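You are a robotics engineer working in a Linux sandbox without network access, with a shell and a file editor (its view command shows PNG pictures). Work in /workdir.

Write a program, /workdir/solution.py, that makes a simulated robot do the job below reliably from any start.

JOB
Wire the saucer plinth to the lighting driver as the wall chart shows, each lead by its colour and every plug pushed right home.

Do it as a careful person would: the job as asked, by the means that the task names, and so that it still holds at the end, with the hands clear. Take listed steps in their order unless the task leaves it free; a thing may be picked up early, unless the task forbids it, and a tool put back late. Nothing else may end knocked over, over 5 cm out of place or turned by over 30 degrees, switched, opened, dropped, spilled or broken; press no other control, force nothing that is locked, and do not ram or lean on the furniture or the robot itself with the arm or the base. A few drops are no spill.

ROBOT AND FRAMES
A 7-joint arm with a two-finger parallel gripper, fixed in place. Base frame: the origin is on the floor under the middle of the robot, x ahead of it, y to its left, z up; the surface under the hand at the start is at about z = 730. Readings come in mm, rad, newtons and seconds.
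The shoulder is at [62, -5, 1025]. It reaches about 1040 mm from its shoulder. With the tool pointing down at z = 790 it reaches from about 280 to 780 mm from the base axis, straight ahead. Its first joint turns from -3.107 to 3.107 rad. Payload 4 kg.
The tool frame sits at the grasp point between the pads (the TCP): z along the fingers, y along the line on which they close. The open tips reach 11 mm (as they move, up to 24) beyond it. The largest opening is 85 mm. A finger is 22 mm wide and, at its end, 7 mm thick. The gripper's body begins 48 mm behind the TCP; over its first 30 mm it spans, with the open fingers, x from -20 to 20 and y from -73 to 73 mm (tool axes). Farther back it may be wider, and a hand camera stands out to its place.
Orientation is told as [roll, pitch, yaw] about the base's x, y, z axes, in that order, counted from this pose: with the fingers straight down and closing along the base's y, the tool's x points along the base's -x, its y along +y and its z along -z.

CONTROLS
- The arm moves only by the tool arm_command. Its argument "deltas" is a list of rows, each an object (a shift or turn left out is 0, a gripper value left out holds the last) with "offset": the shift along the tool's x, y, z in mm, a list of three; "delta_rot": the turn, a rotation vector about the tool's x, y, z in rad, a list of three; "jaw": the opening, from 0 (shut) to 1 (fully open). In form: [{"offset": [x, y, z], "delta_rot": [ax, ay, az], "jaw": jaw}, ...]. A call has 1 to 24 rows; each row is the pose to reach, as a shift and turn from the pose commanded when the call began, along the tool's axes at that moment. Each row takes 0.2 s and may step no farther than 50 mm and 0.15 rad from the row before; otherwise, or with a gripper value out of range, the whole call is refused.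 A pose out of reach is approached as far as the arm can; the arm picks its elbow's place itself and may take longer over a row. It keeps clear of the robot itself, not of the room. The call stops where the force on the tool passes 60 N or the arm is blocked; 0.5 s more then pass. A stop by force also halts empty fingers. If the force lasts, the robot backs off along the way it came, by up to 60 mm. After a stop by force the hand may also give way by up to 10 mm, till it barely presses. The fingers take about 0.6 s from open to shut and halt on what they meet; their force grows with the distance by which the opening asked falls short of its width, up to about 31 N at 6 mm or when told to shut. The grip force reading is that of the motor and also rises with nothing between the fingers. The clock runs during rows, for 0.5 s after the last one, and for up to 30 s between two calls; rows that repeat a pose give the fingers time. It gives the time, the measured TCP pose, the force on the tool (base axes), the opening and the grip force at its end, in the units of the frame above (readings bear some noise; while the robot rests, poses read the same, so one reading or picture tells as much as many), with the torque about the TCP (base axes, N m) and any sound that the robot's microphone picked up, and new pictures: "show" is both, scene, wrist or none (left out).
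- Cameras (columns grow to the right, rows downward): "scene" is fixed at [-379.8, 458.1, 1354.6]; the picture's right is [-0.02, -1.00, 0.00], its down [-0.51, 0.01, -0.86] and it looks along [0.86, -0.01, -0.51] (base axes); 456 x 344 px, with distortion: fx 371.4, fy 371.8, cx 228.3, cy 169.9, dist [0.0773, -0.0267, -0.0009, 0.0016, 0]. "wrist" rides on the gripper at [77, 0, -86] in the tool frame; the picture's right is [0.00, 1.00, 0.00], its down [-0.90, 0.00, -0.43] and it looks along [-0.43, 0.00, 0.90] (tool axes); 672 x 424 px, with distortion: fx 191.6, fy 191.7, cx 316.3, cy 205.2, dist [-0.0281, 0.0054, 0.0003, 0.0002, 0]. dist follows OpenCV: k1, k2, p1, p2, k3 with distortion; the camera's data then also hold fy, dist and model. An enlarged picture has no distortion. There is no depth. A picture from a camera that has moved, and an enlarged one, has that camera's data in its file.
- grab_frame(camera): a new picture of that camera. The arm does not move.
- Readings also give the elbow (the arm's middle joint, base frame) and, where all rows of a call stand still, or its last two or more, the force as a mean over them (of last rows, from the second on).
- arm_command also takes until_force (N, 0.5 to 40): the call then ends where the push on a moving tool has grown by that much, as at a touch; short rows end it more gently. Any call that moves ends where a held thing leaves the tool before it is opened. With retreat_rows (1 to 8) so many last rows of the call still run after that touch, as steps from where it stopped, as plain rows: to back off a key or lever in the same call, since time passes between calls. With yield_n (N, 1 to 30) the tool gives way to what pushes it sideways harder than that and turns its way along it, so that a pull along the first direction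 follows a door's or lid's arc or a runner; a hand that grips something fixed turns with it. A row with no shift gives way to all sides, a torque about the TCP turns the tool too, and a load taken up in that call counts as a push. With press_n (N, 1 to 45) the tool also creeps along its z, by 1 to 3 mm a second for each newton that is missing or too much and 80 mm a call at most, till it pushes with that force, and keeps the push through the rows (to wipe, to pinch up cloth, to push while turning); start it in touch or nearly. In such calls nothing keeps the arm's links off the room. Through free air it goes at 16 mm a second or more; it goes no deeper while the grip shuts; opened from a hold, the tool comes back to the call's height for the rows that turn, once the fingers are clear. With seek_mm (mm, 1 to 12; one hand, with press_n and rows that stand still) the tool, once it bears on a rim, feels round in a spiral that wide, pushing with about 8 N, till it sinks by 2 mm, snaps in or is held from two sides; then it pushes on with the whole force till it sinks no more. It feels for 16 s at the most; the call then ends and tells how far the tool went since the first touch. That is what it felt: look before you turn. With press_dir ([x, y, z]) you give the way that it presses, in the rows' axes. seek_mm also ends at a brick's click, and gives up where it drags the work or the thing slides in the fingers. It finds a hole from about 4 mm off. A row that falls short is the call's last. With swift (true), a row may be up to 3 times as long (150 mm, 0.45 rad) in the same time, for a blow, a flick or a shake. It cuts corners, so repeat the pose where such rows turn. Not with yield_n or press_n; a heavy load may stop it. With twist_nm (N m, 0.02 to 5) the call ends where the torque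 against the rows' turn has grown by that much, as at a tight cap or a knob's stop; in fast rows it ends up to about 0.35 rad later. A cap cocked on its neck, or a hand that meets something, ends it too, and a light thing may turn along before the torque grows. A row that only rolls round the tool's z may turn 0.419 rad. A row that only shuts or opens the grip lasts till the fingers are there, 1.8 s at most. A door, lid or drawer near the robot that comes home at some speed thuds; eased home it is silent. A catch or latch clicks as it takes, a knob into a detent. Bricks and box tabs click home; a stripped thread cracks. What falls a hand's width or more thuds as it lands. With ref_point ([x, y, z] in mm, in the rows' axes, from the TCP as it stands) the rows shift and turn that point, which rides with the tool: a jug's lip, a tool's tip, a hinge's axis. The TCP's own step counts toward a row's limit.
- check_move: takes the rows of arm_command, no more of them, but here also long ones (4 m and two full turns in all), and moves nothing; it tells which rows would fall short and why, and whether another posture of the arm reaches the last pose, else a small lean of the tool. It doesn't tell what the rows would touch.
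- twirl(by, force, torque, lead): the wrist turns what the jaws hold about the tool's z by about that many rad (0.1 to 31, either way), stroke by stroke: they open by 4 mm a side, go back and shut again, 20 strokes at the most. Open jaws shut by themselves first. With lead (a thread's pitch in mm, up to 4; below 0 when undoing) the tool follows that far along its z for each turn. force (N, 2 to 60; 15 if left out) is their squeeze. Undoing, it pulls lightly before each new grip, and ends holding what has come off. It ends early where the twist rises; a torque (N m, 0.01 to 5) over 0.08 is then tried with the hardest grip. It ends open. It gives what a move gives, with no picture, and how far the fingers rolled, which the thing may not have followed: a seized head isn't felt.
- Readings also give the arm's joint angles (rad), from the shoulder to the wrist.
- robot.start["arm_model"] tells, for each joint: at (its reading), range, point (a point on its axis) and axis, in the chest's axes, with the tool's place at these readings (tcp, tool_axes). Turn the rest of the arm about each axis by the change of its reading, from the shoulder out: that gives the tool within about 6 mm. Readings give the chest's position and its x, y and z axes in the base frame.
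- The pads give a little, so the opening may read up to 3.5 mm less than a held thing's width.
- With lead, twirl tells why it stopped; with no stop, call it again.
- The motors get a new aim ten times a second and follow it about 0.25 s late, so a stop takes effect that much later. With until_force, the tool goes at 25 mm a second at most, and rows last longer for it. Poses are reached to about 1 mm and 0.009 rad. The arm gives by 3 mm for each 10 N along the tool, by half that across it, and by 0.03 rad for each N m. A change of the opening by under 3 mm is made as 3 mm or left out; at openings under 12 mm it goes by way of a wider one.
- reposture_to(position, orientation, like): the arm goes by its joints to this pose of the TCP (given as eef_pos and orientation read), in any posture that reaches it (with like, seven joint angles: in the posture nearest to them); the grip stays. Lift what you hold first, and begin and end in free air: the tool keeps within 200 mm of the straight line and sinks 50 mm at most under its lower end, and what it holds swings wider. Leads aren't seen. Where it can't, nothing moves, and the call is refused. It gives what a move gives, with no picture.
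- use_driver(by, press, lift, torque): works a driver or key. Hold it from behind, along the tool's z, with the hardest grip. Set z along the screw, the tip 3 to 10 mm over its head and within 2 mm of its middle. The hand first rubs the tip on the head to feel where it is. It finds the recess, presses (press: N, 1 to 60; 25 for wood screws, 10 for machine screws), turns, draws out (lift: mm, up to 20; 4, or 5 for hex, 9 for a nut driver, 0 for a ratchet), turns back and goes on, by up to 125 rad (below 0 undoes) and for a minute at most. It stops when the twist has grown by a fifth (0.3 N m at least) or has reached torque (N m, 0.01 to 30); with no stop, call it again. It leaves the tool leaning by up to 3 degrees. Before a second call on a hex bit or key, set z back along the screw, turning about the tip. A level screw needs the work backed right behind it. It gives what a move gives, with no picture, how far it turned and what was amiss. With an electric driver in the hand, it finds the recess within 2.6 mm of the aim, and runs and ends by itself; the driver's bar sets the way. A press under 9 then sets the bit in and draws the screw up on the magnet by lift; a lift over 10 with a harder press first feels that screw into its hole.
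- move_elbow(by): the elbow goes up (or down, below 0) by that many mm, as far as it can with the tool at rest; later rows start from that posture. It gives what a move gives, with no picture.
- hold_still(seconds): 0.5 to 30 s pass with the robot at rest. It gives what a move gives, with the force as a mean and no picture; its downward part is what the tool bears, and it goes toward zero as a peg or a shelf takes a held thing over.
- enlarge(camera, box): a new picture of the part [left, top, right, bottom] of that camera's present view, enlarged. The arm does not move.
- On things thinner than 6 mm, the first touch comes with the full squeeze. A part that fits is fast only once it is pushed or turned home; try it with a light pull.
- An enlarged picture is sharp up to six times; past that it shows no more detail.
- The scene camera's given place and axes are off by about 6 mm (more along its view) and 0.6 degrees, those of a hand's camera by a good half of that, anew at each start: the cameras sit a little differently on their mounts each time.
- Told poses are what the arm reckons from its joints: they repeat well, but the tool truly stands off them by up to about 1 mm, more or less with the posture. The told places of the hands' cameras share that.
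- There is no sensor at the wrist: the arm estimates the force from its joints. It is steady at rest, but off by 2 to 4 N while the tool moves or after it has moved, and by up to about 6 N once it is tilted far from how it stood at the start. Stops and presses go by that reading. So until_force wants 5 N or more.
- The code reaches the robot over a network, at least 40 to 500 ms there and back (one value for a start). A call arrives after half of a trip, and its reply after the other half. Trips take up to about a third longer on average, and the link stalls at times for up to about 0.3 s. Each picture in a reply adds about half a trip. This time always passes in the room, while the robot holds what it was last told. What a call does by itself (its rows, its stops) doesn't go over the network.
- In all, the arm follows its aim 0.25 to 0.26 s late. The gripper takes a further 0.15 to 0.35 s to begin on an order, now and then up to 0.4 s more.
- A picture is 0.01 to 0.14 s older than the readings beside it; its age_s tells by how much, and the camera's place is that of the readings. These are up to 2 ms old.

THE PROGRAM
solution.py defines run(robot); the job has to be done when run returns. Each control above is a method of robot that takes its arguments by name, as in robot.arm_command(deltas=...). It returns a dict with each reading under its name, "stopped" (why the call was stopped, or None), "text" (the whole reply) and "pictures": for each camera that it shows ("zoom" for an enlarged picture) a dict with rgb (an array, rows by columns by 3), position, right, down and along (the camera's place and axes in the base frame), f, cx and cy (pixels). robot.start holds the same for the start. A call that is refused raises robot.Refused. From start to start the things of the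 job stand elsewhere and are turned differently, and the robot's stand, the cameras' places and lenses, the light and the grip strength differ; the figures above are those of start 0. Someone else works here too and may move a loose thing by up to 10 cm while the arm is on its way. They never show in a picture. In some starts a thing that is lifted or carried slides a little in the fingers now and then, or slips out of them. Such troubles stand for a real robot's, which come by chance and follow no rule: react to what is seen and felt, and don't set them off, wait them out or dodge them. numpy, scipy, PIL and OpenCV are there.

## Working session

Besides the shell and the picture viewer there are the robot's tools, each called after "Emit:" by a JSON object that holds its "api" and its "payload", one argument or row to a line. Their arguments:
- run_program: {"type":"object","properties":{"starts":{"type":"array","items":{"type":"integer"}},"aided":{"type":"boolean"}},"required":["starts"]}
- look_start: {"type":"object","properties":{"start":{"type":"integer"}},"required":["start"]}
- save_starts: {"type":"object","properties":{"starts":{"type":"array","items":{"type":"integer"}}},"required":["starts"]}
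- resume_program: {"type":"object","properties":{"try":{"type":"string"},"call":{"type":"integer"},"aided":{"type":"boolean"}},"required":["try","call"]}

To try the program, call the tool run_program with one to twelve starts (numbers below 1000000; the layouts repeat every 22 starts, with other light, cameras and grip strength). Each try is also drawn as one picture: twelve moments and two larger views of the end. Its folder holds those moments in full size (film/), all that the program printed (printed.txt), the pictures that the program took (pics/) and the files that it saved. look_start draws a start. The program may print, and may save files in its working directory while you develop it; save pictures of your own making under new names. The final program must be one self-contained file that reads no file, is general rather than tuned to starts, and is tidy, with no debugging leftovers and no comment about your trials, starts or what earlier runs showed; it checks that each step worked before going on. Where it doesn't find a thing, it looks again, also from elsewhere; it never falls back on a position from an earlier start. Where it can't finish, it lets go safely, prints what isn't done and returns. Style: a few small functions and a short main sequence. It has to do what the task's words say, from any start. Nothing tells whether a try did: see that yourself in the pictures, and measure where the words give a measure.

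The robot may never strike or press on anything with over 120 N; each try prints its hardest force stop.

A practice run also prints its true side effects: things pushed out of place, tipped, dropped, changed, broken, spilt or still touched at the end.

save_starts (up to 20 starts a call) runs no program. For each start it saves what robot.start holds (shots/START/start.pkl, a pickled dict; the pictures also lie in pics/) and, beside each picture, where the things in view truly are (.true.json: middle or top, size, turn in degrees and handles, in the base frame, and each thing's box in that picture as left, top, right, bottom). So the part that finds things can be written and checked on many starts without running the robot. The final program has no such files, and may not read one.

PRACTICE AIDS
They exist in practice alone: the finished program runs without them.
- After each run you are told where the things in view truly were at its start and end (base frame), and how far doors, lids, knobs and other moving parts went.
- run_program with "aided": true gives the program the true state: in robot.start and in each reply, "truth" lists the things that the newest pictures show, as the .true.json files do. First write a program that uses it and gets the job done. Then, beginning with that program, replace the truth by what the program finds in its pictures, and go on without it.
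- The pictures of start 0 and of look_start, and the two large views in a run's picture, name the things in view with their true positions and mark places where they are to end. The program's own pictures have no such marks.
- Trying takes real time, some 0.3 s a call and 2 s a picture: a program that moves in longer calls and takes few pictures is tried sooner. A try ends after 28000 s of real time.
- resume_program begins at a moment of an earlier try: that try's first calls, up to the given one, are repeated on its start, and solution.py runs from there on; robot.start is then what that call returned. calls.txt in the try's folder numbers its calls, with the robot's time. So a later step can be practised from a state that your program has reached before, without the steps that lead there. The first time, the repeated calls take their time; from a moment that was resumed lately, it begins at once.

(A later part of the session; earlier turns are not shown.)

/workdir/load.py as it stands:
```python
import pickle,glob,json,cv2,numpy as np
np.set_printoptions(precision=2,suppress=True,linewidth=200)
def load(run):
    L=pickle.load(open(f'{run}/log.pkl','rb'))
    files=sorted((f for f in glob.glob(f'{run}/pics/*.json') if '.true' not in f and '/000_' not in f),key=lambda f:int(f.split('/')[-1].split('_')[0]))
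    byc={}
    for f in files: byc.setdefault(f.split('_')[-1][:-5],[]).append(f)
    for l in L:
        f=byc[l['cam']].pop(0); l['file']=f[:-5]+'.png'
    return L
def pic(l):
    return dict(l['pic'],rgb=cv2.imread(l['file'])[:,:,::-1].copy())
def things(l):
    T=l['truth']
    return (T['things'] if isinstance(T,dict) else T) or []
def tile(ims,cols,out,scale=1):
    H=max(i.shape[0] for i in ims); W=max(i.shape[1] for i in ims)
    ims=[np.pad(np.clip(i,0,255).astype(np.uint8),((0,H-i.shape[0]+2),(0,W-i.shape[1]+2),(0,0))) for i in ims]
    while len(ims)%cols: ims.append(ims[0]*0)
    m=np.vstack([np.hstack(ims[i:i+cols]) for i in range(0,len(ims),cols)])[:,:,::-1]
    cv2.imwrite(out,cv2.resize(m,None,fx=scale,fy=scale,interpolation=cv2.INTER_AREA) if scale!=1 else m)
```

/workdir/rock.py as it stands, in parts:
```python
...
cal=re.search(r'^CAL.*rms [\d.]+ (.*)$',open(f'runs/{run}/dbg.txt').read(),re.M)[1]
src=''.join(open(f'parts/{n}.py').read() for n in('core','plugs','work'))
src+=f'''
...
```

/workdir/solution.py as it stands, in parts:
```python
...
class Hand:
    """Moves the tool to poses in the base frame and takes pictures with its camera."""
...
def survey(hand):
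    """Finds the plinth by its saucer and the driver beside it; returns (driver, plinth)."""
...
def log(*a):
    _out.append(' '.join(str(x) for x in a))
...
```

```bash
cd /workdir && cat parts/work.py
```

```text
# ---------------------------------------------------------------- looking at the bench

class Site:
    """The two boxes, the middle of their front, and each lead's two seats (driver, plinth)."""

    def __init__(self, driver, plinth):
        def seat(box, index):
            return behind(Spot(sockets_of(box)[index], box.heading), BODY)

        self.boxes = driver, plinth
        self.front = Spot(level((driver.at + plinth.at) / 2, REST_Z), driver.heading)
        self.seats = {colour: [seat(driver, number), seat(plinth, PLINTH_SOCKETS.index(name))]
                      for number, (colour, name) in enumerate(CHART)}

    def place(self, back, across):
        return behind(self.front, back).at + across * left(self.front.heading)

    def back(self, points):
        return (self.front.at - points) @ ahead(self.front.heading)

    def across(self, points):
        return (points - self.front.at) @ left(self.front.heading)

    def near_boxes(self, top, front, side):
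        return np.any([(along > -front) & (abs(across) < BOX_HALF + side) for along, across in map(top.about, self.boxes)], axis=0)

    def is_open(self, points, leeway=0):
        """Whether places are clear of the boxes and the bench's edges, and not too near the robot."""
        in_reach = np.hypot(points[..., 0], points[..., 1]) > NEAREST + 20 - leeway
        return in_reach & (self.back(points) > 75) & (self.back(points) < 230 + leeway) & (abs(self.across(points)) < 280)


def look_down(hand, site, centre, depth, width, height, back):
    """A top view that reaches so far about `centre`, taken from a little way back."""
    middle, extent = Spot(centre, site.front.heading), (-depth, depth, -width, width)
    if hand.reply["joint angles"][5] > 0:
        log("FLIP")
        hand.flip_wrist(np.arctan2(site.front.at[1], site.front.at[0]))
    axes = facing(middle.heading, 0)
    hand.move(level(behind(middle, back).at, BENCH + height) - axes @ hand.eye, axes)
    view = hand.look(grid(centre, ahead(middle.heading), left(middle.heading), extent, 10))
    return TopView(view, middle, extent, 0.5 if depth < 80 else 1)


def find_loose(hand, site, empty, side=1):
    """Looks the bench over, closer if need be, for a loose plug for each of the empty seats."""
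    wide = [(135, 140 * side, 185, 215, 370), (135, -140 * side, 185, 215, 370)]
    close = [(back, across * side, 125, 140, 300) for back in (50, 240) for across in (250, 85, -85, -250)]
    found = {colour: [] for colour in empty}
    for index, (back, across, depth, width, height) in enumerate(wide + close):
        top = look_down(hand, site, site.place(back, across), depth, width, height, 40)
        where = (abs(site.across(top.points)) < BENCH_HALF) & ~site.near_boxes(top, 5, 0)
        where &= np.pad(np.ones(np.subtract(where.shape, 40), bool), 20)
        for colour, plugs in found.items():
            seated = [top.distance(top.view.slide(seat.at, REST_Z)) < 16 for seat in site.seats[colour]]
            seen = find_plugs(top, colour, where & ~np.any([s for end, s in enumerate(seated) if end not in empty[colour]], axis=0))
            seen = sorted(plugs + seen, key=lambda entry: -entry[1])
            plugs[:] = [(p, fit) for k, (p, fit) in enumerate(seen) if all(np.linalg.norm(p.at - q.at) > 10 for q, _ in seen[:k])]
        log("FOUND", index, {c: [(p.at[:2].round(), round(f, 2)) for p, f in v] for c, v in found.items()})
        enough = 0.68 if index else 0.8
        if all(sum(fit > enough for _, fit in found[colour]) >= len(ends) for colour, ends in empty.items()):
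            break
    return {colour: [plug for plug, fit in found[colour][:len(ends)] if fit > 0.5] for colour, ends in empty.items()}


def room_map(top, site, plug, colour, track):
    """For each place, how far it is from anything but bare wood and this stretch of one lead."""
    own, along, across = np.uint8(top.paint[colour] > 0.6), *top.about(plug)
    others = (top.others(colour) > 0.6) & (np.hypot(along - PIN, across) > 7)
    own[(abs(along) < TIP + 4) & (abs(across) < HALF + 3)] = 0
    for row, column in np.int32(top.cells(np.array([spot.at for spot in track]))):
        cv2.circle(own, (column, row), int(6 / top.step), 0, -1)
    things = cv2.morphologyEx(own | others, cv2.MORPH_OPEN, np.ones((2, 2))) | site.near_boxes(top, 8, 20)
    return cv2.distanceTransform(1 - things, cv2.DIST_L2, 5).clip(0, 500) * top.step


def look_close(hand, site, plug, colour, needed):
    """Where a plug lies exactly (None if it is gone), and whether it is in reach with the room needed."""
    top = look_down(hand, site, plug.at, 55, 55, 270, 25)
    plug, fit = (find_plugs(top, colour, top.distance(plug.at) < 16) or [(None, 0)])[0]
    if fit < 0.45:
        return None, False
    room = room_map(top, site, plug, colour, follow(top, behind(plug, TIP), colour, 12))
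    log("CLOSE", colour, plug, round(fit, 2), top.sample(room, behind(plug, 3).at).round(1))
    in_reach = np.hypot(*plug.at[:2]) > NEAREST and site.back(behind(plug, 100).at) > -20
    return plug, fit > 0.7 and top.sample(room, behind(plug, 3).at) > needed and in_reach


def find_doubtful(hand, site, limit):
    """The (colour, end) of each plug that is not seen in its seat, or stands out by over `limit`."""
    doubtful = []
    hand.robot.tag = "check"; gaps = []  #DBG
    for end, box in enumerate(site.boxes):
        top = look_down(hand, site, behind(box, 30).at, 45, 105, 280, 50)
        for colour, seats in site.seats.items():
            plug, fit = fit_plug(top, colour, seats[end].at)
            off = seats[end].at - plug.at
            there = fit > 0.6 and np.linalg.norm(off) < 5 and abs(wrap(plug.heading - box.heading)) < 0.3
            gaps.append(f"{colour[0]}{off @ ahead(box.heading):.1f}" + ("" if there else "!"))  #DBG
            if not there or off @ ahead(box.heading) > limit:
                doubtful.append((colour, end))
    log("GAPS", *gaps)
    return doubtful


# ---------------------------------------------------------------- handling plugs

def hold(hand, plug, back=0.0, up=0.0, tilt=0.0):
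    """The tool's pose that holds a plug by its sides, or would after going forward and down.

    With a tilt, it is the pose for a plug that hangs nose down in the fingers by that angle."""
    axes, tilted = facing(plug.heading, hand.lean + tilt), facing(plug.heading, tilt)
    return behind(plug, back - 10).at + up * UP + tilted @ [13, 0, -3] - 17 * axes[:, 2], axes


def holds_plug(hand):
    return abs(hand.reply["gripper_width"] - 2 * HALF) < 1.5


def let_go(hand):
    """Opens the fingers and rises; where a cord hangs on them, dips and works them to shed it."""
    hand.move(gap=OPEN + 2, rest=2)
    start, rise = hand.aim, -hand.aim_axes[:, 2]
    for gap in (0, 45, OPEN):
        hand.move(start + 125 * rise, step=14, until_force=TAUT)
        if not hand.reply["stopped"]:
            return
        log("HOOKED", hand.at, hand.reply["force"])
        start = start + 15 * ahead(np.arctan2(start[1], start[0]))
        hand.move(start + 30 * rise, step=14, until_force=2 * TAUT)
        hand.move(gap=gap, rest=2)
    hand.move(start + 160 * rise, step=14, until_force=4 * TAUT)


def pinch(hand, at, axes, gap):
    """Comes down with this gap and shuts the fingers, unless they land on something."""
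    hand.move(at + 65 * UP, axes, gap=gap)
    hand.move(at + 22 * UP, axes, step=22)
    hand.move(at, axes, step=8, until_force=12)
    if np.linalg.norm(hand.at - at) > 4:
        log("LANDED", hand.at - at)
        return False
    hand.move(gap=0, rest=2)
    return True


def grip(hand, plug):
    """Takes a plug; near the robot the fingers lean less, since the wrist must stay bent."""
    hand.lean = LEAN * ramp(np.hypot(*plug.at[:2]), 380, 530)
    return pinch(hand, *hold(hand, plug), OPEN) and holds_plug(hand)


def press(hand, seat, tilt=0.0):
    """Pushes the held plug in, harder once its pin is in the hole; tells whether it snapped home."""
    hand.robot.tag = "push"; hand.look(grid(seat.at, ahead(seat.heading), left(seat.heading), (-50, 30, -30, 30), 10))  #DBG
    for force in (22, 38):
        hand.move(*hold(hand, seat, -35, 0, tilt), step=4, until_force=force)
        snapped, short = "snap" in str(hand.reply.get("heard")), (hold(hand, seat, tilt=tilt)[0] - hand.at) @ ahead(seat.heading)
        log("PUSH", force, round(short, 1), hand.reply.get("heard"))
        if not hand.reply["stopped"]:
            hand.move(hand.at, hand.axes)
        if snapped or not -4 < short < 7:
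            break
    return snapped


def carry(hand, plug, seat):
    """Carries the gripped plug to just before its seat; takes it back if a cord grows taut."""
    way_back = [hold(hand, plug, up=2)]
    for spot, back, up in ((plug, 15, 12), (plug, 20, 62), (seat, 35, 42), (seat, 18, 0)):
        if not (hand.tow(*hold(hand, spot, back, up)) and holds_plug(hand)):
            log("NOCARRY", len(way_back), hand.reply["gripper_width"], hand.reply["force"])
            for pose in way_back if hand.reply["gripper_width"] > 1 else []:
                hand.move(*pose, step=14, until_force=12 if pose is way_back[-1] else 40)
            return False
        way_back.insert(0, hold(hand, spot, back, up))
    return True


def plug_in(hand, seat):
    """Pushes the held plug home, at several tilts if need be; else lays it down before its seat."""
    for tilt in np.radians([2, 11, 20]):
        hand.move(*hold(hand, seat, 15, 0, tilt), step=8, until_force=40)
        if holds_plug(hand) and press(hand, seat, tilt):
            return True
    log("LAID")
    hand.move(*hold(hand, seat, 25), step=14, until_force=40)
    hand.move(*hold(hand, seat, 32, REST_Z + 1 - SOCKET_Z), step=8, until_force=12)
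    return False


# ---------------------------------------------------------------- freeing a plug

def best_grip(top, site, room, tracks, tried, run=1):
    """Merit, number and spot of the first new place on a track with room to grip and to go `run` steps on."""
    room = room * ~site.near_boxes(top, 45, 0) * (top.distance(0 * UP) > NEAREST - 55)
    places = []
    for track in tracks:
        rooms = top.sample(room, np.array([spot.at for spot in track]))
        for number, spot in enumerate(track):
            again = sum(np.linalg.norm(spot.at - at) < 15 for _, at in tried)
            blocked = max(10 - rooms[number:number + run].min(), 0)
            places.append((3 * min(rooms[number], 19) - 0.5 * number - blocked - 8 * again, number, spot))
    return max(places, key=lambda place: place[0])


def best_shift(top, site, plug, spot, liking):
    """The shift that brings a plug, gripped at `spot`, to the best liked open place."""
    allowed = site.is_open(top.points) & site.is_open(top.points + spot.at - plug.at, leeway=70)
    return top.best(liking + 0.04 * top.distance(site.place(80, 0)) + 99 * allowed) - plug.at


def plan_draw(top, site, plug, colour, tried):
    """Merit, grip and shifts that draw a plug out backward by its cord, to a place with room."""
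    track = follow(top, behind(plug, TIP), colour, 38)
    room = room_map(top, site, plug, colour, track)
    merit, number, spot = best_grip(top, site, room, [track[2:] or [behind(plug, TIP + 10)]], tried, 11)
    forward, stiff = ahead(spot.heading), number < 6
    out = -min(55 + 5 * number, 100) * forward
    shift = best_shift(top, site, plug, spot, stiff * np.minimum(room, 32) - 0.15 * top.distance(plug.at + out))
    lead_in = [0.8 * out + 10 * UP, shift + 15 * forward + 35 * UP] if stiff else [shift + 10 * UP]
    return merit, spot, lead_in + [shift + 3 * UP]


def plan_nose(top, site, plug, colour, tried):
    """Merit, grip and shifts that lift a plug by its front end to a place with room."""
    room = room_map(top, site, plug, colour, follow(top, behind(plug, TIP), colour, 30))
    merit, _, spot = best_grip(top, site, room, [[behind(plug, -forth) for forth in (8, 12, 16)]], tried)
    shift = best_shift(top, site, plug, spot, np.minimum(room, 32) - 0.25 * top.distance(behind(plug, -15).at))
    return merit - 1.2, spot, [25 * UP, shift + 25 * UP, shift + UP]


def plan_aside(top, site, plug, colour, tried):
    """Merit, grip and shifts that swing another cord off a plug, about that cord's nearer seat."""
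    other, near = nearest_cord(top, plug, colour)
    tracks = [follow(top, Spot(near.at, near.heading + turn), other, 20) for turn in (0, np.pi)]
    merit, _, spot = best_grip(top, site, room_map(top, site, plug, other, sum(tracks, [])), tracks, tried)
    away = (near.at - plug.at) / 5 + ahead(plug.heading) + (site.front.at - plug.at) / 300
    arm = min((spot.at - level(behind(seat, TIP).at, REST_Z) for seat in site.seats[other]), key=np.linalg.norm)
    swung = arm + np.copysign(50, away @ left(near.heading)) * left(near.heading)
    shift = swung * min(0.92 * np.linalg.norm(arm) / np.linalg.norm(swung), 1) - arm
    shift -= max(55 - site.back(spot.at + shift), 0) * ahead(site.front.heading)
    in_the_way = np.linalg.norm(near.at - plug.at) < ROOM + 8
    return merit * in_the_way - 3 - 0.4 * max(30 - np.linalg.norm(shift), 0), spot, [15 * UP, shift + 20 * UP, shift + 3 * UP]


def free_plug(hand, site, plug, colour, tried, means=(plan_draw, plan_nose, plan_aside)):
    """Moves a hemmed-in plug, or the cord that lies on it; gives way if a cord grows taut."""
    hand.robot.tag = "clear"  #DBG
    top = look_down(hand, site, behind(plug, 50).at, 160, 140, 330, 20)
    plans = {plan: plan(top, site, plug, colour, tried) for plan in means}
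    best = max(plans, key=lambda plan: plans[plan][0] - 8 * sum(plan is used for used, _ in tried))
    _, spot, shifts = plans[best]
    log("CLEAR", best.__name__[5:], *[round(p[0]) for p in plans.values()], "@", round(np.linalg.norm(spot.at - plug.at)), "by", round(np.linalg.norm(shifts[-1])))
    hand.robot.log[-1]["plan"] = dict(plug=tuple(plug), colour=colour, grip=tuple(spot), shift=shifts[-1])  #DBG
    tried.append((best, spot.at))
    at, heading = level(spot.at, BENCH + 25), site.front.heading + wrap(2 * (spot.heading - site.front.heading)) / 2
    gap = OPEN if np.linalg.norm(spot.at - plug.at) < TIP else 16
    if pinch(hand, at, facing(heading, 0), gap) and not all(hand.tow(at + shift) for shift in shifts):
        log("TAUT")
        hand.move(level((at + hand.at) / 2, at[2] + 3), step=8, until_force=2 * TAUT)
    log("CORD", hand.reply["gripper_width"])
    let_go(hand)


# ---------------------------------------------------------------- the job

def first_move(plugs, seats, ends):
    """Which plug goes to which end next: one that need not cross its twin, which would twist the cord."""
    if len(plugs) == 1:
        return plugs[0], min(ends, key=lambda end: np.linalg.norm(seats[end].at - plugs[0].at))
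    plugs = sorted(plugs, key=lambda plug: -plug.at @ sum(left(p.heading) for p in plugs))

    def merit(end):
        twin = plugs[1 - end]
        outward = (seats[end].at - twin.at) @ left(twin.heading) * (1, -1)[end]
        return min(outward, 60) - 0.05 * np.linalg.norm(seats[end].at - plugs[end].at)

    end = max(ends, key=merit)
    return plugs[end], end


def wire_lead(hand, site, colour, ends, side):
    """Frees the loose plugs of one colour and puts them into their seats at these ends."""
    misses, tried = 0, []
    for _ in range(12):
        hand.robot.tag = "over"  #DBG
        plugs = find_loose(hand, site, {colour: ends}, np.sign(side) or 1)[colour] if ends else []
        if not plugs:
            return
        first, end = first_move(plugs, site.seats[colour], ends)
        seat, side = site.seats[colour][end], site.across(first.at)
        hand.robot.tag = "near"  #DBG
        for plug in [other for other in plugs if np.linalg.norm(other.at - first.at) > 33 and not tried] + [first]:
            plug, free = look_close(hand, site, plug, colour, ROOM - np.clip(len(tried) - 1, 0, 5))
            if plug and not free:
                break
        if free and misses < 2:
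            if not (grip(hand, plug) and carry(hand, plug, seat)):
                misses = 2
            elif plug_in(hand, seat):
                log("OK")
                ends, misses, tried = [other for other in ends if other != end], 0, []
            else:
                misses += 1
            let_go(hand)
        elif plug:
            free_plug(hand, site, plug, colour, tried)
            misses = 0


def make_way(hand, site, loose, order):
    """Draws back the plugs that lie before the sockets of earlier leads, whose cords would trap them."""
    for count, colour in enumerate(order):
        traps = [level(behind(seat, 45).at, REST_Z) for earlier in order[:count] for seat in site.seats[earlier]]
        for plug in loose[colour]:
            if any(np.linalg.norm(plug.at - trap) < 45 for trap in traps):
                hand.robot.tag = "near"  #DBG
                plug, _ = look_close(hand, site, plug, colour, ROOM)
                if plug:
                    free_plug(hand, site, plug, colour, [], [plan_draw])


def wire_all(hand, site, empty):
    """Wires short leads that lie in the middle first: the cords of the others will cross there."""
    span = {colour: np.linalg.norm(a.at - b.at) for colour, (a, b) in site.seats.items()}
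    while empty:
        hand.robot.tag = "over"  #DBG
        loose = find_loose(hand, site, empty)
        lies = {colour: np.mean([site.across(plug.at) for plug in plugs] or 0) for colour, plugs in loose.items()}
        order = sorted(empty, key=lambda colour: abs(lies[colour]) + 0.3 * span[colour])
        log("ORDER", "".join(c[0] for c in order))
        make_way(hand, site, loose, order)
        wire_lead(hand, site, order[0], empty[order[0]], lies[order[0]])
        empty = {colour: empty[colour] for colour in order[1:]}


def press_again(hand, site, doubtful):
    """Feels for a plug in each of these seats and pushes it home; returns the empty ends by colour."""
    empty = {}
    for colour, end in doubtful:
        log("REPRESS", colour, end)
        if grip(hand, site.seats[colour][end]):
            press(hand, site.seats[colour][end])
        else:
            empty.setdefault(colour, []).append(end)
        let_go(hand)
    return empty


def wire_and_check(hand):
    """Does the job; returns the (colour, end) of each plug that could not be seen home."""
    site = Site(*survey(hand))
    hand.boxes = site.boxes  #DBG
    empty = {colour: [0, 1] for colour in site.seats}
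    for _ in range(3):
        wire_all(hand, site, empty)
        doubtful = find_doubtful(hand, site, 0.8 if empty else 1.5)
        if not doubtful:
            return []
        empty = press_again(hand, site, doubtful)
    return find_doubtful(hand, site, 1.5)


def run(robot):
    hand = Hand(robot)
    try:
        doubtful = wire_and_check(hand)
        hand.robot.tag = "end"; site = Site(*hand.boxes); look_down(hand, site, site.place(135, 0), 185, 300, 370, 40)  #DBG
    except (Stuck, robot.Refused) as reason:
        print(f"The wiring is not finished: {reason}")
        if hand.reply["gripper_width"] < 2 * HALF + 2:
            hand.move(level(hand.aim, BENCH + 29), step=8, until_force=TAUT)
            let_go(hand)
        return
    for colour, end in doubtful:
        print(f"Not done: the {colour} plug is not seen home in the {('driver', 'plinth')[end]}.")
    if not doubtful:
        print("All five leads are wired and every plug is home.")
```

```bash
cd /workdir && ls runs | tr '\n' ' '; echo; cat ends.py; cat build.sh; cat brief.sh; ls runs/024_start161; cat runs/024_start161/printed.txt | head; df -h . | tail -1
```

```text
003_start0 004_start0 005_start0 006_start0 007_start0 007_start1 007_start13 007_start15 007_start19 007_start2 007_start3 007_start4 007_start5 007_start6 007_start7 007_start9 008_start13 008_start14 008_start2 009_start3 009_start6 009_start9 010_start0 010_start3 010_start6 010_start9 011_start1 011_start14 011_start3 011_start9 012_start14 012_start19 012_start3 012_start9 013_start0 013_start14 013_start15 013_start2 013_start3 013_start4 014_start115 014_start116 014_start117 014_start118 014_start120 014_start121 014_start122 015_start115 015_start117 015_start123 015_start126 016_start127 016_start128 016_start130 016_start131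 016_start139 016_start143 017_start127 018_start132 018_start133 018_start134 018_start136 018_start137 018_start142 018_start144 018_start147 019_start144 020_start144 021_start127 022_start117 023_start136 024_start157 024_start159 024_start160 024_start161 024_start162 024_start166 024_start171 024_start175 
from load import *
import sys
exec(open('parts/core.py').read())
ims=[]
for d in sys.argv[1:]:
    L=load(d); a=[l for l in L if l['cam']=='zoom'][-1]
    dd,p=[Spot(*x) for x in a['hand']['boxes']]; o=level((dd.at+p.at)/2,745); F=np.array([-ahead(dd.heading),-left(dd.heading)])
    im=np.ascontiguousarray(View(pic(a),a['hand']['mount']).colours(grid(o,*F,(-25,250,-260,260),1.05)).astype(np.uint8))
    cv2.putText(im,d.split('/')[-1],(4,im.shape[0]-6),0,0.5,(255,0,255),1); ims.append(im)
tile(ims,min(3,len(ims)),'my/m.png')
cd /workdir && cat parts/core.py parts/plugs.py parts/work.py parts/devlog.py > solution.py && python -m pyflakes solution.py 2>/dev/null; python -c "import ast;ast.parse(open('/workdir/solution.py').read())"
for d in "$@"; do echo "== $d $(grep '^  \.' $d/dbg.txt | tail -1 | cut -d' ' -f4,5)"; grep -v '^  ' $d/dbg.txt | sed 's/^FOUND \([259]\).*/S\1/' | grep -v '^FOUND\|^CAL' | sed 's/Spot(at=array(\[ *\([-0-9]*\)[.0-9 ]*, *\([-0-9]*\)[.0-9 ]*, *736.5 *\]), heading=\(-\?[0-9]*\.[0-9]\{0,1\}\)[0-9e-]*)/h\3/; s/^CLOSE \(.\)[a-z]*/\1/; s/PUSH 22/P/; s/PUSH 38/PP/; s/ snap$//; s/ None$/?/; s/^OK.*/;/; s/^CORD /w/' | tr '\n' '|' | sed 's/|;|/; /g; s/|GAPS/\nGAPS/g; s/; GAPS/\nGAPS/g'; echo; done
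calls.txt
dbg.txt
film
film.png
log.pkl
pics
printed.txt
solution.py
All five leads are wired and every plug is home.
/dev/vda        252G  2.3G   79G   3% /
```

```bash
cd /workdir && for r in runs/024_start159 runs/024_start166 runs/024_start171 runs/024_start175 runs/024_start157 runs/024_start160 runs/024_start162; do sh brief.sh $r | cut -c1-1500; done
```

```text
== runs/024_start159 419 842.3
ORDER wrbgy|b h1.1 0.9 34.0|CLEAR draw 57 @ 33 by 55|w6.0|b h1.0 0.89 40.2|CLEAR draw 57 @ 33 by 55|w6.0|g h1.0 0.89 35.0|CLEAR draw 57 @ 33 by 55|w6.0|g h0.9 0.92 45.2|CLEAR draw 57 @ 33 by 55|w6.0|w h1.1 0.89 34.1|w h1.1 0.89 34.5|P -0.5; w h1.3 0.89 250.0|P 1.0; ORDER rbgy|r h0.7 0.92 32.0|r h0.8 0.91 31.5|P 1.8; r h0.7 0.91 65.7|P -0.3; ORDER bgy|b h1.2 0.86 11.6|CLEAR draw 56 55 48 @ 48 by 71|w2.9|b h1.2 0.89 43.5|P -0.2; b h1.0 0.89 18.1|CLEAR draw 57 35 52 @ 33 by 55|w6.0|S2|S5|b h1.4 0.88 33.7|P -1.0; ORDER gy|y h-0.3 0.92 29.2|CLEAR draw 55 @ 33 by 41|w5.6|g h0.9 0.91 33.3|g h0.9 0.88 10.4|CLEAR draw 56 40 47 @ 48 by 70|w2.9|g h0.9 0.91 43.7|P -0.1; g h2.2 0.88 21.2|P -0.8; ORDER y|S2|y h-0.2 0.92 34.8|y h-0.4 0.63 6.7|CLEAR aside 22 8 51 @ 37 by 39|w2.0|y h-0.4 0.85 15.0|CLEAR aside 25 26 46 @ 71 by 49|w2.0|HOOKED [318.6 366.4 842.3] [-0.3, 2.7, -2.6]|y h-0.4 0.88 17.4|CLEAR nose 17 34 27 @ 8 by 72|TAUT|w13.3|y h-0.5 0.91 18.7|P 5.0?|PP -5.2; y h-0.3 0.91 30.4|P 0.1
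GAPS r1.4 b-0.2 y0.2 g-0.2 w0.2 r0.5 b0.0 y0.4 g0.7 w0.4|REPRESS red 0|P -2.1?|PP -5.3?
GAPS r0.0 b-0.5 y0.0 g-0.2 w-0.2 r0.4 b-0.2 y0.2 g0.4 w0.4|
== runs/024_start166 448 795.0
ORDER wbryg|r h0.8 0.92 33.2|CLEAR draw 57 @ 33 by 29|w2.5|r h0.8 0.92 30.7|CLEAR draw 57 @ 33 by 55|w2.0|w h1.0 0.89 34.6|w h0.9 0.89 35.1|P -0.4; w h1.0 0.9 250.0|P -0.5; S2|ORDER bryg|r h0.9 0.92 28.8|CLEAR draw 57 @ 33 by 55|w2.0|S2|b h0.5 0.9 31.0|b h0.4 0.74 4.4|CLEAR aside 45 23 50 @ 37 by 26|TAUT|w2.0|b h0.2 0.74 6.2|CLEAR draw 45 16 48 @ 152 by 92|w2.0|S2|S5|b h-0.2 0.85 12.7|CLEAR draw 53 22 51 @ 73 by 80|TAUT|w2.5|b h0.1 0.88 15.0|CLEAR nose 56 53 50 @ 12 by 22|w13.2|b h0.1 0.89 32.4|P -0.5; b h0.5 0.91 14.1|CLEAR draw 57 29 52 @ 33 by 52|w2.5|b h1.6 0.89 43.4|P 2.2; ORDER ryg|r h0.8 0.91 30.0|r h0.9 0.92 29.4|P 1.2; r h1.8 0.9 44.6|P 0.6; ORDER yg|y h0.6 0.92 35.7|y h0.6 0.92 33.2|P 0.3; y h-0.5 0.92 71.4|P 0.9; ORDER g|g h0.7 0.91 24.8|P 1.1; g h2.1 0.88 13.9|CLEAR nose 39 55 52 @ 12 by 24|w13.2|g h2.2 0.89 22.4|P 0.0?|PP -4.1
GAPS r1.1 b1.1 y1.1 g0.7 w1.1 r0.4 b0.2 y1.1 g1.2 w1.1|REPRESS red 0|P -0.2?|PP -1.2?|REPRESS blue 0|P -1.2?|PP -1.7?|REPRESS yellow 0|P 0.2?|PP -1.7?|REPRESS white 0|P -0.2?|PP -1.3?|REPRESS yellow 1|P -0.4?|PP -1.7?|REPRESS green 1|P -1.3?|PP -3.2?|REPRESS white 1|P -0.6?|PP -2.2?
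GAPS r-0.4 b-0.4 y0.2 g-0.4 w-0.0 r0.7 b0.5 y0.7 g0.5 w0.4|
== runs/024_start171 402 846.8
ORDER wrbyg|r h0.4 0.92 33.9|CLEAR draw 57 @ 33 by 55|w5.6|b h1.2 0.89 34.4|CLEAR draw 48 @ 33 by 31|w5.9|g h0.6 0.91 35.0|CLEAR draw 57 @ 33 by 55|w2.0|w h0.7 0.89 35.0|w h0.7 0.89 34.0|P -0.8?|PP -3.1; w h0.7 0.9 53.6|P 0.5; ORDER rbyg|r h0.5 0.91 39.5|r h0.4 0.91 45.8|P -0.0; r h0.1 0.91 45.3|P -0.5; ORDER byg|b h1.1 0.76 6.8|CLEAR draw 57 36 52 @ 33 by 57|w5.9|b h1.2 0.89 27.1|P -1.5; b h0.8 0.9 15.3|CLEAR draw 57 29 52 @ 33 by 55|w5.9|b h1.1 0.89 16.4|CLEAR aside 57 29 52 @ 28 by 49|w2.6|b h1.3 0.88 18.7|P -1.4; ORDER yg|y h0.0 0.92 250.0|y h-0.6 0.92 11.0|CLEAR nose 39 55 51 @ 16 by 25|w13.2|y h-0.7 0.92 15.3|CLEAR aside 39 55 52 @ 29 by 30|TAUT|w2.0|y h-0.6 0.92 19.9|P -0.0; y h-0.5 0.92 250.0|P 0.6; ORDER g|g h0.6 0.88 44.4|g h0.8 0.9 42.5|P -0.8; g h2.1 0.89 9.9|CLEAR nose 18 53 51 @ 16 by 25|w13.2|g h2.3 0.88 18.5|CLEAR aside 17 48 52 @ 29 by 38|TAUT|w2.0|g h2.3 0.89 17.9|P 7.8?|P 5.3?|PP 3.0?|P 5.7?|PP -3.5?|LAID|g h1.2 0.9 29.1|P -1.5
GAPS r0.0 b0.0 y0.2 g-0.2 w-0.2 r0.4 b0.5 y0.7 g0.2 w0.5|
== runs/024_start175 399 698.4
ORDER wrbyg|r h0.5 0.92 26.9|CLEAR draw 57 @ 33 by 56|w6.1|b h1.1 0.9 34.1|CLEAR draw 57 @ 33 by 55|w6.1|b h1.1 0.89 51.5|CLEAR draw 52 @ 33 by 51|w6.5|g h0.8 0.91 34.5|CLEAR draw 57 @ 33 by 55|w6.1|g h0.7 0.9 47.4|CLEAR draw 57 @ 33 by 55|w6.1|w h0.4 0.89 35.0|w h0.4 0.89 33.7|P -0.2; w h0.4 0.89 55.0|P -0.5; ORDER rbyg|r h0.8 0.91 29.6|r h0.5 0.91 25.3|P 4.1?|PP -0.2; r h0.1 0.92 35.0|P 1.7; ORDER bgy|b h1.2 0.9 27.8|b h1.1 0.89 37.6|P -0.5; b h0.9 0.89 17.8|CLEAR draw 57 31 52 @ 33 by 55|w6.1|b h1.5 0.88 19.8|P -0.7; ORDER yg|y h0.1 0.92 250.0|y h-0.6 0.93 11.6|CLEAR nose 44 55 51 @ 12 by 24|w13.3|y h-0.6 0.91 12.3|CLEAR aside 42 55 52 @ 28 by 33|TAUT|w1.4|y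 h-0.5 0.92 12.3|CLEAR draw 42 47 42 @ 163 by 73|w2.2|y h0.5 0.88 9.8|CLEAR draw 50 26 37 @ 108 by 81|w2.9|y h0.2 0.92 11.0|CLEAR nose 54 52 50 @ 16 by 23|w13.3|y h0.2 0.92 27.1|P 0.2; y h-0.5 0.92 250.0|P 2.3; ORDER g|g h0.6 0.91 55.5|g h0.4 0.87 11.3|CLEAR draw 56 48 52 @ 38 by 60|w2.2|g h0.5 0.91 44.4|P -0.2; g h2.1 0.88 19.4|P -0.5
GAPS r-0.4 b-0.5 y-0.4 g-0.5 w-0.2 r0.4 b0.0 y0.2 g-0.4 w-0.2|
== runs/024_start157 468 917.3
ORDER wrbyg|r h0.8 0.91 16.5|CLEAR draw 44 @ 163 by 46|w2.3|g h0.6 0.91 35.0|CLEAR draw 57 @ 33 by 55|w6.0|g h0.6 0.91 48.8|CLEAR draw 57 @ 33 by 55|w6.0|w h0.3 0.88 32.6|w h0.4 0.88 31.1|P 0.7; w h0.3 0.88 55.5|P -0.5; ORDER rbyg|r h0.6 0.92 20.4|LANDED [-1.17  1.18  4.47]|r h0.6 0.92 23.2|CLEAR draw 57 56 -3 @ 33 by 56|w6.0|r h0.6 0.92 37.2|P -0.9; r h-0.0 0.9 42.7|P -0.0; S2|S5|S9|ORDER byg|b h1.0 0.87 12.4|CLEAR nose 54 55 50 @ 12 by 21|w12.9|b h1.0 0.9 20.3|P -0.3; b h1.0 0.91 29.5|P -0.7; S2|S5|S9|ORDER yg|y h0.5 0.92 71.2|y h0.1 0.9 7.9|CLEAR draw 48 21 48 @ 116 by 90|w2.3|y h0.7 0.9 9.9|CLEAR aside 56 48 51 @ 34 by 44|w2.1|y h0.9 0.91 17.0|CLEAR nose 54 56 50 @ 8 by 14|w12.9|y h0.9 0.93 23.4|P -1.2; y h-0.6 0.91 250.0|P 0.9; S2|S5|S9|ORDER g|S2|S5|S9|g h0.4 0.84 10.4|CLEAR aside 52 32 52 @ 32 by 50|w2.1|S2|S5|S9|g h0.2 0.76 8.8|CLEAR draw 52 25 -3 @ 88 by 100|w2.1|g h0.6 0.9 29.9|P -2.1; g h2.2 0.88 59.8|P 0.5
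GAPS r0.7 b0.2 y1.1 g0.5 w0.5 r0.4 b0.0 y0.7 g0.0 w0.0|REPRESS yellow 0|P -0.2?|PP -1.7?
GAPS r0.7 b0.2 y0.4 g0.5 w0.5 r0.2 b0.0 y0.9 g0.0 w0.0|
== runs/024_start160 338 755.0
ORDER wrbyg|r h0.9 0.91 34.5|CLEAR draw 57 @ 33 by 55|w6.0|b h0.6 0.89 35.3|CLEAR draw 57 @ 33 by 55|w6.0|b h0.6 0.9 41.5|CLEAR draw 57 @ 33 by 55|w6.0|g h1.0 0.9 34.5|CLEAR draw 57 @ 33 by 55|w5.6|w h0.7 0.88 34.9|w h0.7 0.88 34.0|P -1.5; w h0.7 0.89 43.7|P 0.1; ORDER rbyg|r h0.7 0.9 11.5|CLEAR nose 54 55 50 @ 16 by 23|w12.7|r h0.7 0.93 24.8|P -0.2; r h1.0 0.92 47.2|P 0.9; ORDER byg|b h0.6 0.89 21.6|b h0.6 0.88 13.2|CLEAR draw 57 27 50 @ 33 by 55|w6.4|b h0.7 0.88 32.9|P -0.1; b h0.9 0.9 22.0|P 0.3; ORDER yg|y h1.2 0.92 33.7|y h1.2 0.92 32.6|P -0.9; y h-0.4 0.92 53.9|P 0.4; ORDER g|g h1.0 0.91 49.6|g h1.0 0.9 43.5|P -0.2; g h2.0 0.89 8.7|CLEAR aside 42 43 51 @ 33 by 39|TAUT|w1.6|HOOKED [151.2 618.6 846.6] [3.4, -0.1, -1.0]|g h2.2 0.89 22.9|P 0.5
GAPS r0.5 b0.0 y0.7 g0.4 w0.5 r0.5 b0.0 y0.9 g0.0 w0.4|REPRESS yellow 1|P -1.4?|PP -2.1?
GAPS r0.5 b-0.4 y0.5 g-0.0 w0.4 r0.9 b0.4 y1.1 g0.4 w0.7|
== runs/024_start162 411 779.2
ORDER wrbyg|r h0.6 0.92 30.5|CLEAR draw 57 @ 33 by 55|w6.0|b h0.8 0.9 34.4|CLEAR draw 57 @ 33 by 55|w2.0|b h0.8 0.9 42.3|CLEAR draw 57 @ 33 by 55|w6.0|g h1.2 0.9 33.9|CLEAR draw 57 @ 33 by 55|w5.6|w h0.6 0.89 35.4|w h0.6 0.88 34.1|P 0.2; w h0.6 0.89 250.0|P -0.0; ORDER rbyg|r h0.7 0.92 38.6|r h0.7 0.92 35.2|P 0.0; r h0.5 0.92 37.7|P -0.5; ORDER byg|g h1.7 0.89 9.5|CLEAR draw 48 @ 119 by 100|w2.4|b h0.7 0.74 4.9|CLEAR draw 54 31 44 @ 58 by 81|w2.8|b h0.8 0.9 25.6|P -0.1; b h0.7 0.9 13.9|CLEAR draw 57 29 52 @ 33 by 55|w6.0|b h1.0 0.9 20.1|P 0.3; ORDER gy|y h-0.4 0.91 40.5|CLEAR draw 57 @ 33 by 55|w2.0|g h1.3 0.9 250.0|g h0.8 0.91 13.5|CLEAR draw 56 56 52 @ 43 by 65|TAUT|w2.4|g h0.7 0.91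 13.5|CLEAR nose 54 56 52 @ 8 by 15|w12.8|g h0.7 0.91 26.9|P 0.2; g h2.3 0.89 30.6|P -0.8; ORDER y|y h-0.6 0.91 26.2|y h-0.7 0.88 16.0|CLEAR nose 37 56 52 @ 8 by 35|w13.2|y h-0.6 0.93 30.8|P 0.1; y h-0.8 0.91 69.1|P 0.3
GAPS r0.7 b0.0 y0.5 g0.2 w0.4 r1.1 b0.5 y1.1 g0.4 w1.1|REPRESS red 1|P -1.0?|PP -2.4?|REPRESS yellow 1|P -0.4?|PP -2.2?|REPRESS white 1|P -0.1?|PP -2.6?
GAPS r0.2 b-0.5 y0.2 g-0.4 w0.0 r0.5 b0.2 y0.4 g0.2 w0.0|
```

```bash
cd /workdir && ls shots | tr '\n' ' '; ls shots/0 shots/0/pics; python - <<'E'
import json,glob
f=sorted(glob.glob('shots/0/pics/*scene*.true.json'))[0]
d=json.load(open(f))
print(json.dumps(d)[:3500])
E
```

```text
0 1 10 11 12 13 14 15 16 17 18 19 2 20 21 22 23 24 25 3 4 44 45 5 6 7 8 9 shots/0:
pics
start.pkl

shots/0/pics:
000_scene.json
000_scene.png
000_scene.true.json
000_wrist.json
000_wrist.png
000_wrist.true.json
{"time_s": 0.0, "things": [{"name": "green lead", "centre": [138.0, 534.0, 733.0], "corners": [[65.0, 483.0, 732.0], [85.0, 462.0, 732.0], [223.0, 594.0, 736.0], [194.0, 621.0, 736.0]], "top_z": 737.0, "box": [150, 268, 226, 334]}, {"name": "green plug", "centre": [209.0, 637.0, 736.0], "size": [13.0, 13.0, 46.0], "yaw": -44.0, "tilt": 90, "foot_top_z": [730.0, 743.0], "box": [138, 267, 152, 280]}, {"name": "green plug", "centre": [237.0, 609.0, 736.0], "size": [13.0, 13.0, 46.0], "yaw": -44.0, "tilt": 90, "foot_top_z": [730.0, 743.0], "box": [152, 257, 167, 269]}, {"name": "red lead", "centre": [236.0, 477.0, 733.0], "corners": [[174.0, 414.0, 732.0], [201.0, 398.0, 732.0], [310.0, 550.0, 736.0], [277.0, 572.0, 736.0]], "top_z": 737.0, "box": [177, 240, 256, 286]}, {"name": "red plug", "centre": [289.0, 590.0, 736.0], "size": [13.0, 13.0, 46.0], "yaw": -34.0, "tilt": 90, "foot_top_z": [730.0, 743.0], "box": [163, 242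, 179, 252]}, {"name": "red plug", "centre": [322.0, 567.0, 736.0], "size": [13.0, 13.0, 46.0], "yaw": -34.0, "tilt": 90, "foot_top_z": [730.0, 743.0], "box": [174, 232, 189, 242]}, {"name": "white lead", "centre": [381.0, 394.0, 734.0], "corners": [[326.0, 333.0, 735.0], [371.0, 314.0, 732.0], [442.0, 477.0, 736.0], [405.0, 493.0, 737.0]], "top_z": 739.0, "box": [212, 207, 284, 236]}, {"name": "white plug", "centre": [414.0, 513.0, 736.0], "size": [13.0, 13.0, 46.0], "yaw": -23.0, "tilt": 90, "foot_top_z": [730.0, 743.0], "box": [197, 210, 213, 218]}, {"name": "white plug", "centre": [450.0, 497.0, 736.0], "size": [13.0, 13.0, 46.0], "yaw": -23.0, "tilt": 90, "foot_top_z": [730.0, 743.0], "box": [204, 201, 220, 209]}, {"name": "blue lead", "centre": [259.0, 342.0, 732.0], "corners": [[196.0, 277.0, 728.0], [351.0, 388.0, 736.0], [327.0, 420.0, 736.0], [179.0, 301.0, 728.0]], "top_z": 737.0, "box": [241, 228, 310, 285]}, {"name": "blue plug", "centre": [343.0, 433.0, 736.0], "size": [13.0, 13.0, 46.0], "yaw": -52.0, "tilt": 90, "foot_top_z": [730.0, 743.0], "box": [230, 226, 242, 236]}, {"name": "blue plug", "centre": [368.0, 401.0, 736.0], "size": [13.0, 13.0, 46.0], "yaw": -52.0, "tilt": 90, "foot_top_z": [730.0, 743.0], "box": [241, 219, 255, 230]}, {"name": "yellow lead", "centre": [474.0, 291.0, 732.0], "corners": [[417.0, 226.0, 732.0], [564.0, 340.0, 736.0], [539.0, 371.0, 736.0], [398.0, 247.0, 732.0]], "top_z": 737.0, "box": [255, 182, 312, 218]}, {"name": "yellow plug", "centre": [555.0, 385.0, 736.0], "size": [13.0, 13.0, 46.0], "yaw": -50.0, "tilt": 90, "foot_top_z": [730.0, 743.0], "box": [243, 179, 255, 187]}, {"name": "yellow plug", "centre": [581.0, 354.0, 736.0], "size": [13.0, 13.0, 46.0], "yaw": -50.0, "tilt": 90, "foot_top_z": [730.0, 743.0], "box": [253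, 175, 265, 183]}, {"name": "spacer", "centre": [580.0, 141.0, 743.0], "size": [18.0, 18.0, 23.0], "yaw": -45.0, "tilt": 0, "foot_top_z": [732.0, 755.0], "box": [325, 171, 333, 181]}]}
```

```bash
cd /workdir && python ends.py runs/024_start161 runs/024_start157 runs/024_start159 runs/024_start171 runs/024_start175 runs/024_start166 && echo done
```

```text
done
```

View /workdir/my/m.png

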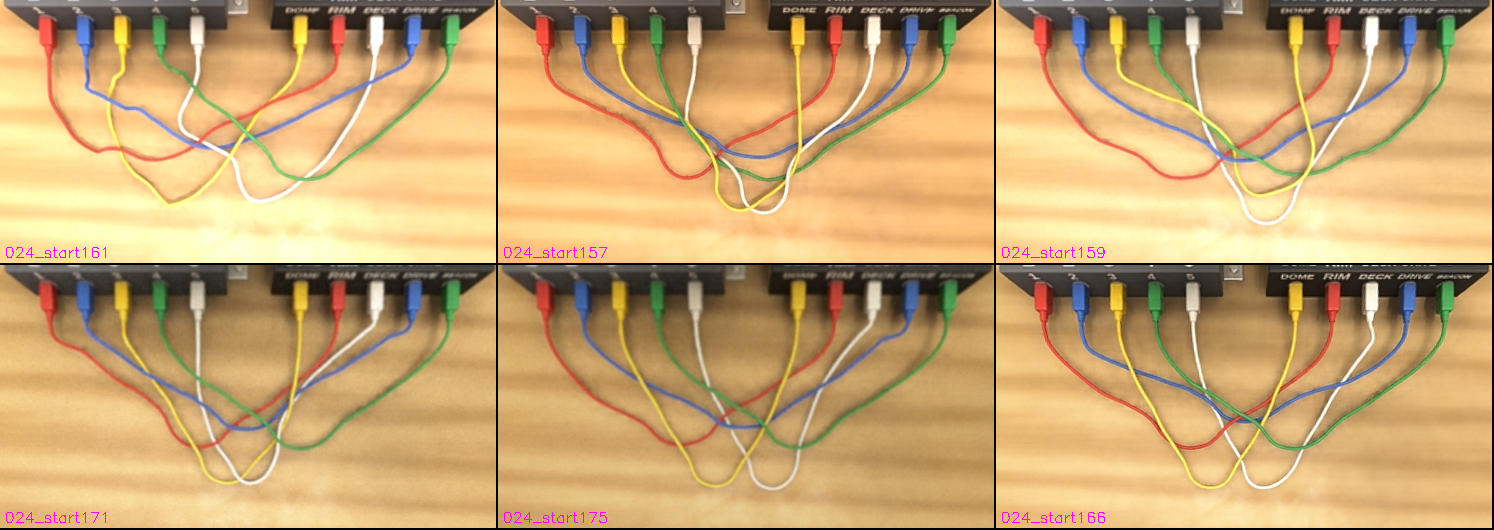

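```bash
cd /workdir && cat > final.py <<'E'
import re, ast
src = "".join(open(f"parts/{n}.py").read() for n in ("core", "plugs", "work"))
lines = [l for l in src.split("\n") if "#DBG" not in l and not re.match(r"\s*log\(", l)]
out = "\n".join(lines)
ast.parse(out)
assert "log(" not in out.replace("np.log(", "") and ".tag" not in out
open("solution.py", "w").write(out)
print(len(lines), "lines")
E
python final.py; python -m pyflakes solution.py; ls my | head -80 | tr '\n' ' '
```

```text
796 lines
S.pkl a.txt b.txt m.png m2.png scenes0.png scenes1.png wrists0.png wrists1.png 
python3.13: No module named pyflakes
```

View /workdir/start0/pics/000_scene.png

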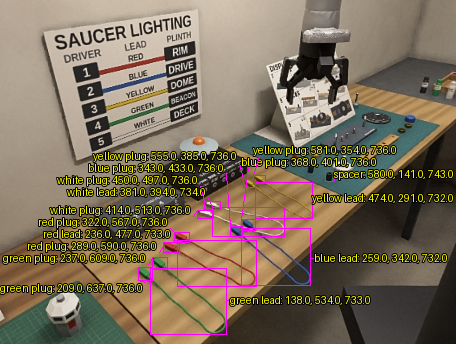

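```bash
cd /workdir && python final.py && cat >> solution.py <<'E'


_find = find_saucer
_calls = []
def find_saucer(view):
    found = _find(view)
    _calls.append(1)
    print("saucer look", len(_calls), None if found is None else found.round())
    return found if len(_calls) > 8 else None

def run(robot):
    hand = Hand(robot)
    try:
        print(survey(hand))
    except (Stuck, robot.Refused) as e:
        print("stuck", e)
    print(hand.at, hand.reply["time_s"])
E
```

```text
796 lines
```

Emit:
{"api": "run_program", "payload": {
  "starts": [0,7]
}}

```text
start 0: the program ran to its end; ended at 56 s after 36 calls; force stops 0; side effects: none; picture: runs/025_start0/film.png
truly, at the start (base frame, mm): green lead middle [138.0, 534.0, 733.0]; green plug middle [209.0, 637.0, 736.0], turned -44.0 degrees; green plug middle [237.0, 609.0, 736.0], turned -44.0 degrees; red lead middle [236.0, 477.0, 733.0]; red plug middle [289.0, 590.0, 736.0], turned -34.0 degrees; red plug middle [322.0, 567.0, 736.0], turned -34.0 degrees; white lead middle [381.0, 394.0, 734.0]; white plug middle [414.0, 513.0, 736.0], turned -23.0 degrees; white plug middle [450.0, 497.0, 736.0], turned -23.0 degrees; blue lead middle [259.0, 342.0, 732.0]; blue plug middle [343.0, 433.0, 736.0], turned -52.0 degrees; blue plug middle [368.0, 401.0, 736.0], turned -52.0 degrees; yellow lead middle [474.0, 291.0, 732.0]; yellow plug middle [555.0, 385.0, 736.0], turned -50.0 degrees; yellow plug middle [581.0, 354.0, 736.0], turned -50.0 degrees; spacer middle [580.0, 141.0, 743.0], turned -45.0 degrees
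truly, at the end (base frame, mm): green lead middle [138.0, 534.0, 733.0]; green plug middle [209.0, 637.0, 736.0], turned -44.0 degrees; green plug middle [237.0, 609.0, 736.0], turned -44.0 degrees; red lead middle [236.0, 477.0, 733.0]; red plug middle [289.0, 590.0, 736.0], turned -34.0 degrees; red plug middle [322.0, 567.0, 736.0], turned -34.0 degrees; white lead middle [381.0, 394.0, 734.0]; white plug middle [414.0, 513.0, 736.0], turned -23.0 degrees; white plug middle [450.0, 497.0, 736.0], turned -23.0 degrees; blue lead middle [259.0, 342.0, 732.0]; blue plug middle [343.0, 433.0, 736.0], turned -52.0 degrees; blue plug middle [368.0, 401.0, 736.0], turned -52.0 degrees; yellow lead middle [474.0, 291.0, 732.0]; yellow plug middle [555.0, 385.0, 736.0], turned -50.0 degrees; yellow plug middle [581.0, 354.0, 736.0], turned -50.0 degrees; spacer middle [626.0, 187.0, 743.0], turned -45.0 degrees
saucer look 1 [642. 533. 850.]
saucer look 2 None
saucer look 3 [642. 533. 850.]
saucer look 4 None
saucer look 5 [642. 533. 850.]
saucer look 6 None
saucer look 7 [639. 533. 850.]
saucer look 8 None
saucer look 9 [639. 533. 850.]
[Spot(at=array([369.60233597, 640.88070034, 757.        ]), heading=np.float64(0.7851055281446905)), Spot(at=array([550.62284275, 459.82440859, 757.        ]), heading=np.float64(0.7852170132108997))]
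[464.  439.4 831.1] 55.8

start 7: the program ran to its end; ended at 16 s after 12 calls; force stops 0; side effects: none; picture: runs/025_start7/film.png
truly, at the start (base frame, mm): green lead middle [398.0, 471.0, 733.0]; green plug middle [520.0, 444.0, 736.0], turned -112.0 degrees; green plug middle [505.0, 407.0, 736.0], turned -111.0 degrees; red lead middle [354.0, 366.0, 733.0]; red plug middle [478.0, 364.0, 736.0], turned -100.0 degrees; red plug middle [471.0, 325.0, 736.0], turned -100.0 degrees; white lead middle [321.0, 290.0, 732.0]; white plug middle [444.0, 270.0, 736.0], turned -108.0 degrees; white plug middle [432.0, 232.0, 736.0], turned -108.0 degrees; blue lead middle [358.0, 110.0, 733.0]; blue plug middle [487.0, 140.0, 736.0], turned -84.0 degrees; blue plug middle [474.0, 102.0, 736.0], turned -84.0 degrees; yellow lead middle [389.0, 53.0, 733.0]; yellow plug middle [512.0, 41.0, 736.0], turned -103.0 degrees; yellow plug middle [503.0, 2.0, 736.0], turned -103.0 degrees; rover middle [260.0, 623.0, 746.0], turned -82.0 degrees
truly, at the end (base frame, mm): green lead middle [398.0, 471.0, 733.0]; green plug middle [520.0, 444.0, 736.0], turned -112.0 degrees; green plug middle [505.0, 407.0, 736.0], turned -111.0 degrees; red lead middle [354.0, 366.0, 733.0]; red plug middle [478.0, 364.0, 736.0], turned -100.0 degrees; red plug middle [471.0, 325.0, 736.0], turned -100.0 degrees; white lead middle [321.0, 290.0, 732.0]; white plug middle [444.0, 270.0, 736.0], turned -108.0 degrees; white plug middle [432.0, 232.0, 736.0], turned -108.0 degrees; blue lead middle [358.0, 110.0, 733.0]; blue plug middle [487.0, 140.0, 736.0], turned -84.0 degrees; blue plug middle [474.0, 102.0, 736.0], turned -84.0 degrees; yellow lead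 middle [389.0, 53.0, 733.0]; yellow plug middle [512.0, 41.0, 736.0], turned -103.0 degrees; yellow plug middle [503.0, 2.0, 736.0], turned -103.0 degrees; white gear middle [365.0, -250.0, 754.0], turned -90.0 degrees
saucer look 1 [663.  77. 850.]
saucer look 2 [663.  89. 850.]
saucer look 3 [663.  77. 850.]
saucer look 4 None
saucer look 5 [663.  77. 850.]
saucer look 6 [663.  83. 850.]
saucer look 7 None
saucer look 8 None
saucer look 9 None
stuck the saucer plinth was not found
[ 326.3 -336.9 1060.5] 14.9
```

```bash
cd /workdir && sh build.sh; tail -3 solution.py
```

```text
    finally:
        _pk.dump(spy.log, open('log.pkl', 'wb'))
        open('dbg.txt', 'w').write('\n'.join(_out) + '\n')
```

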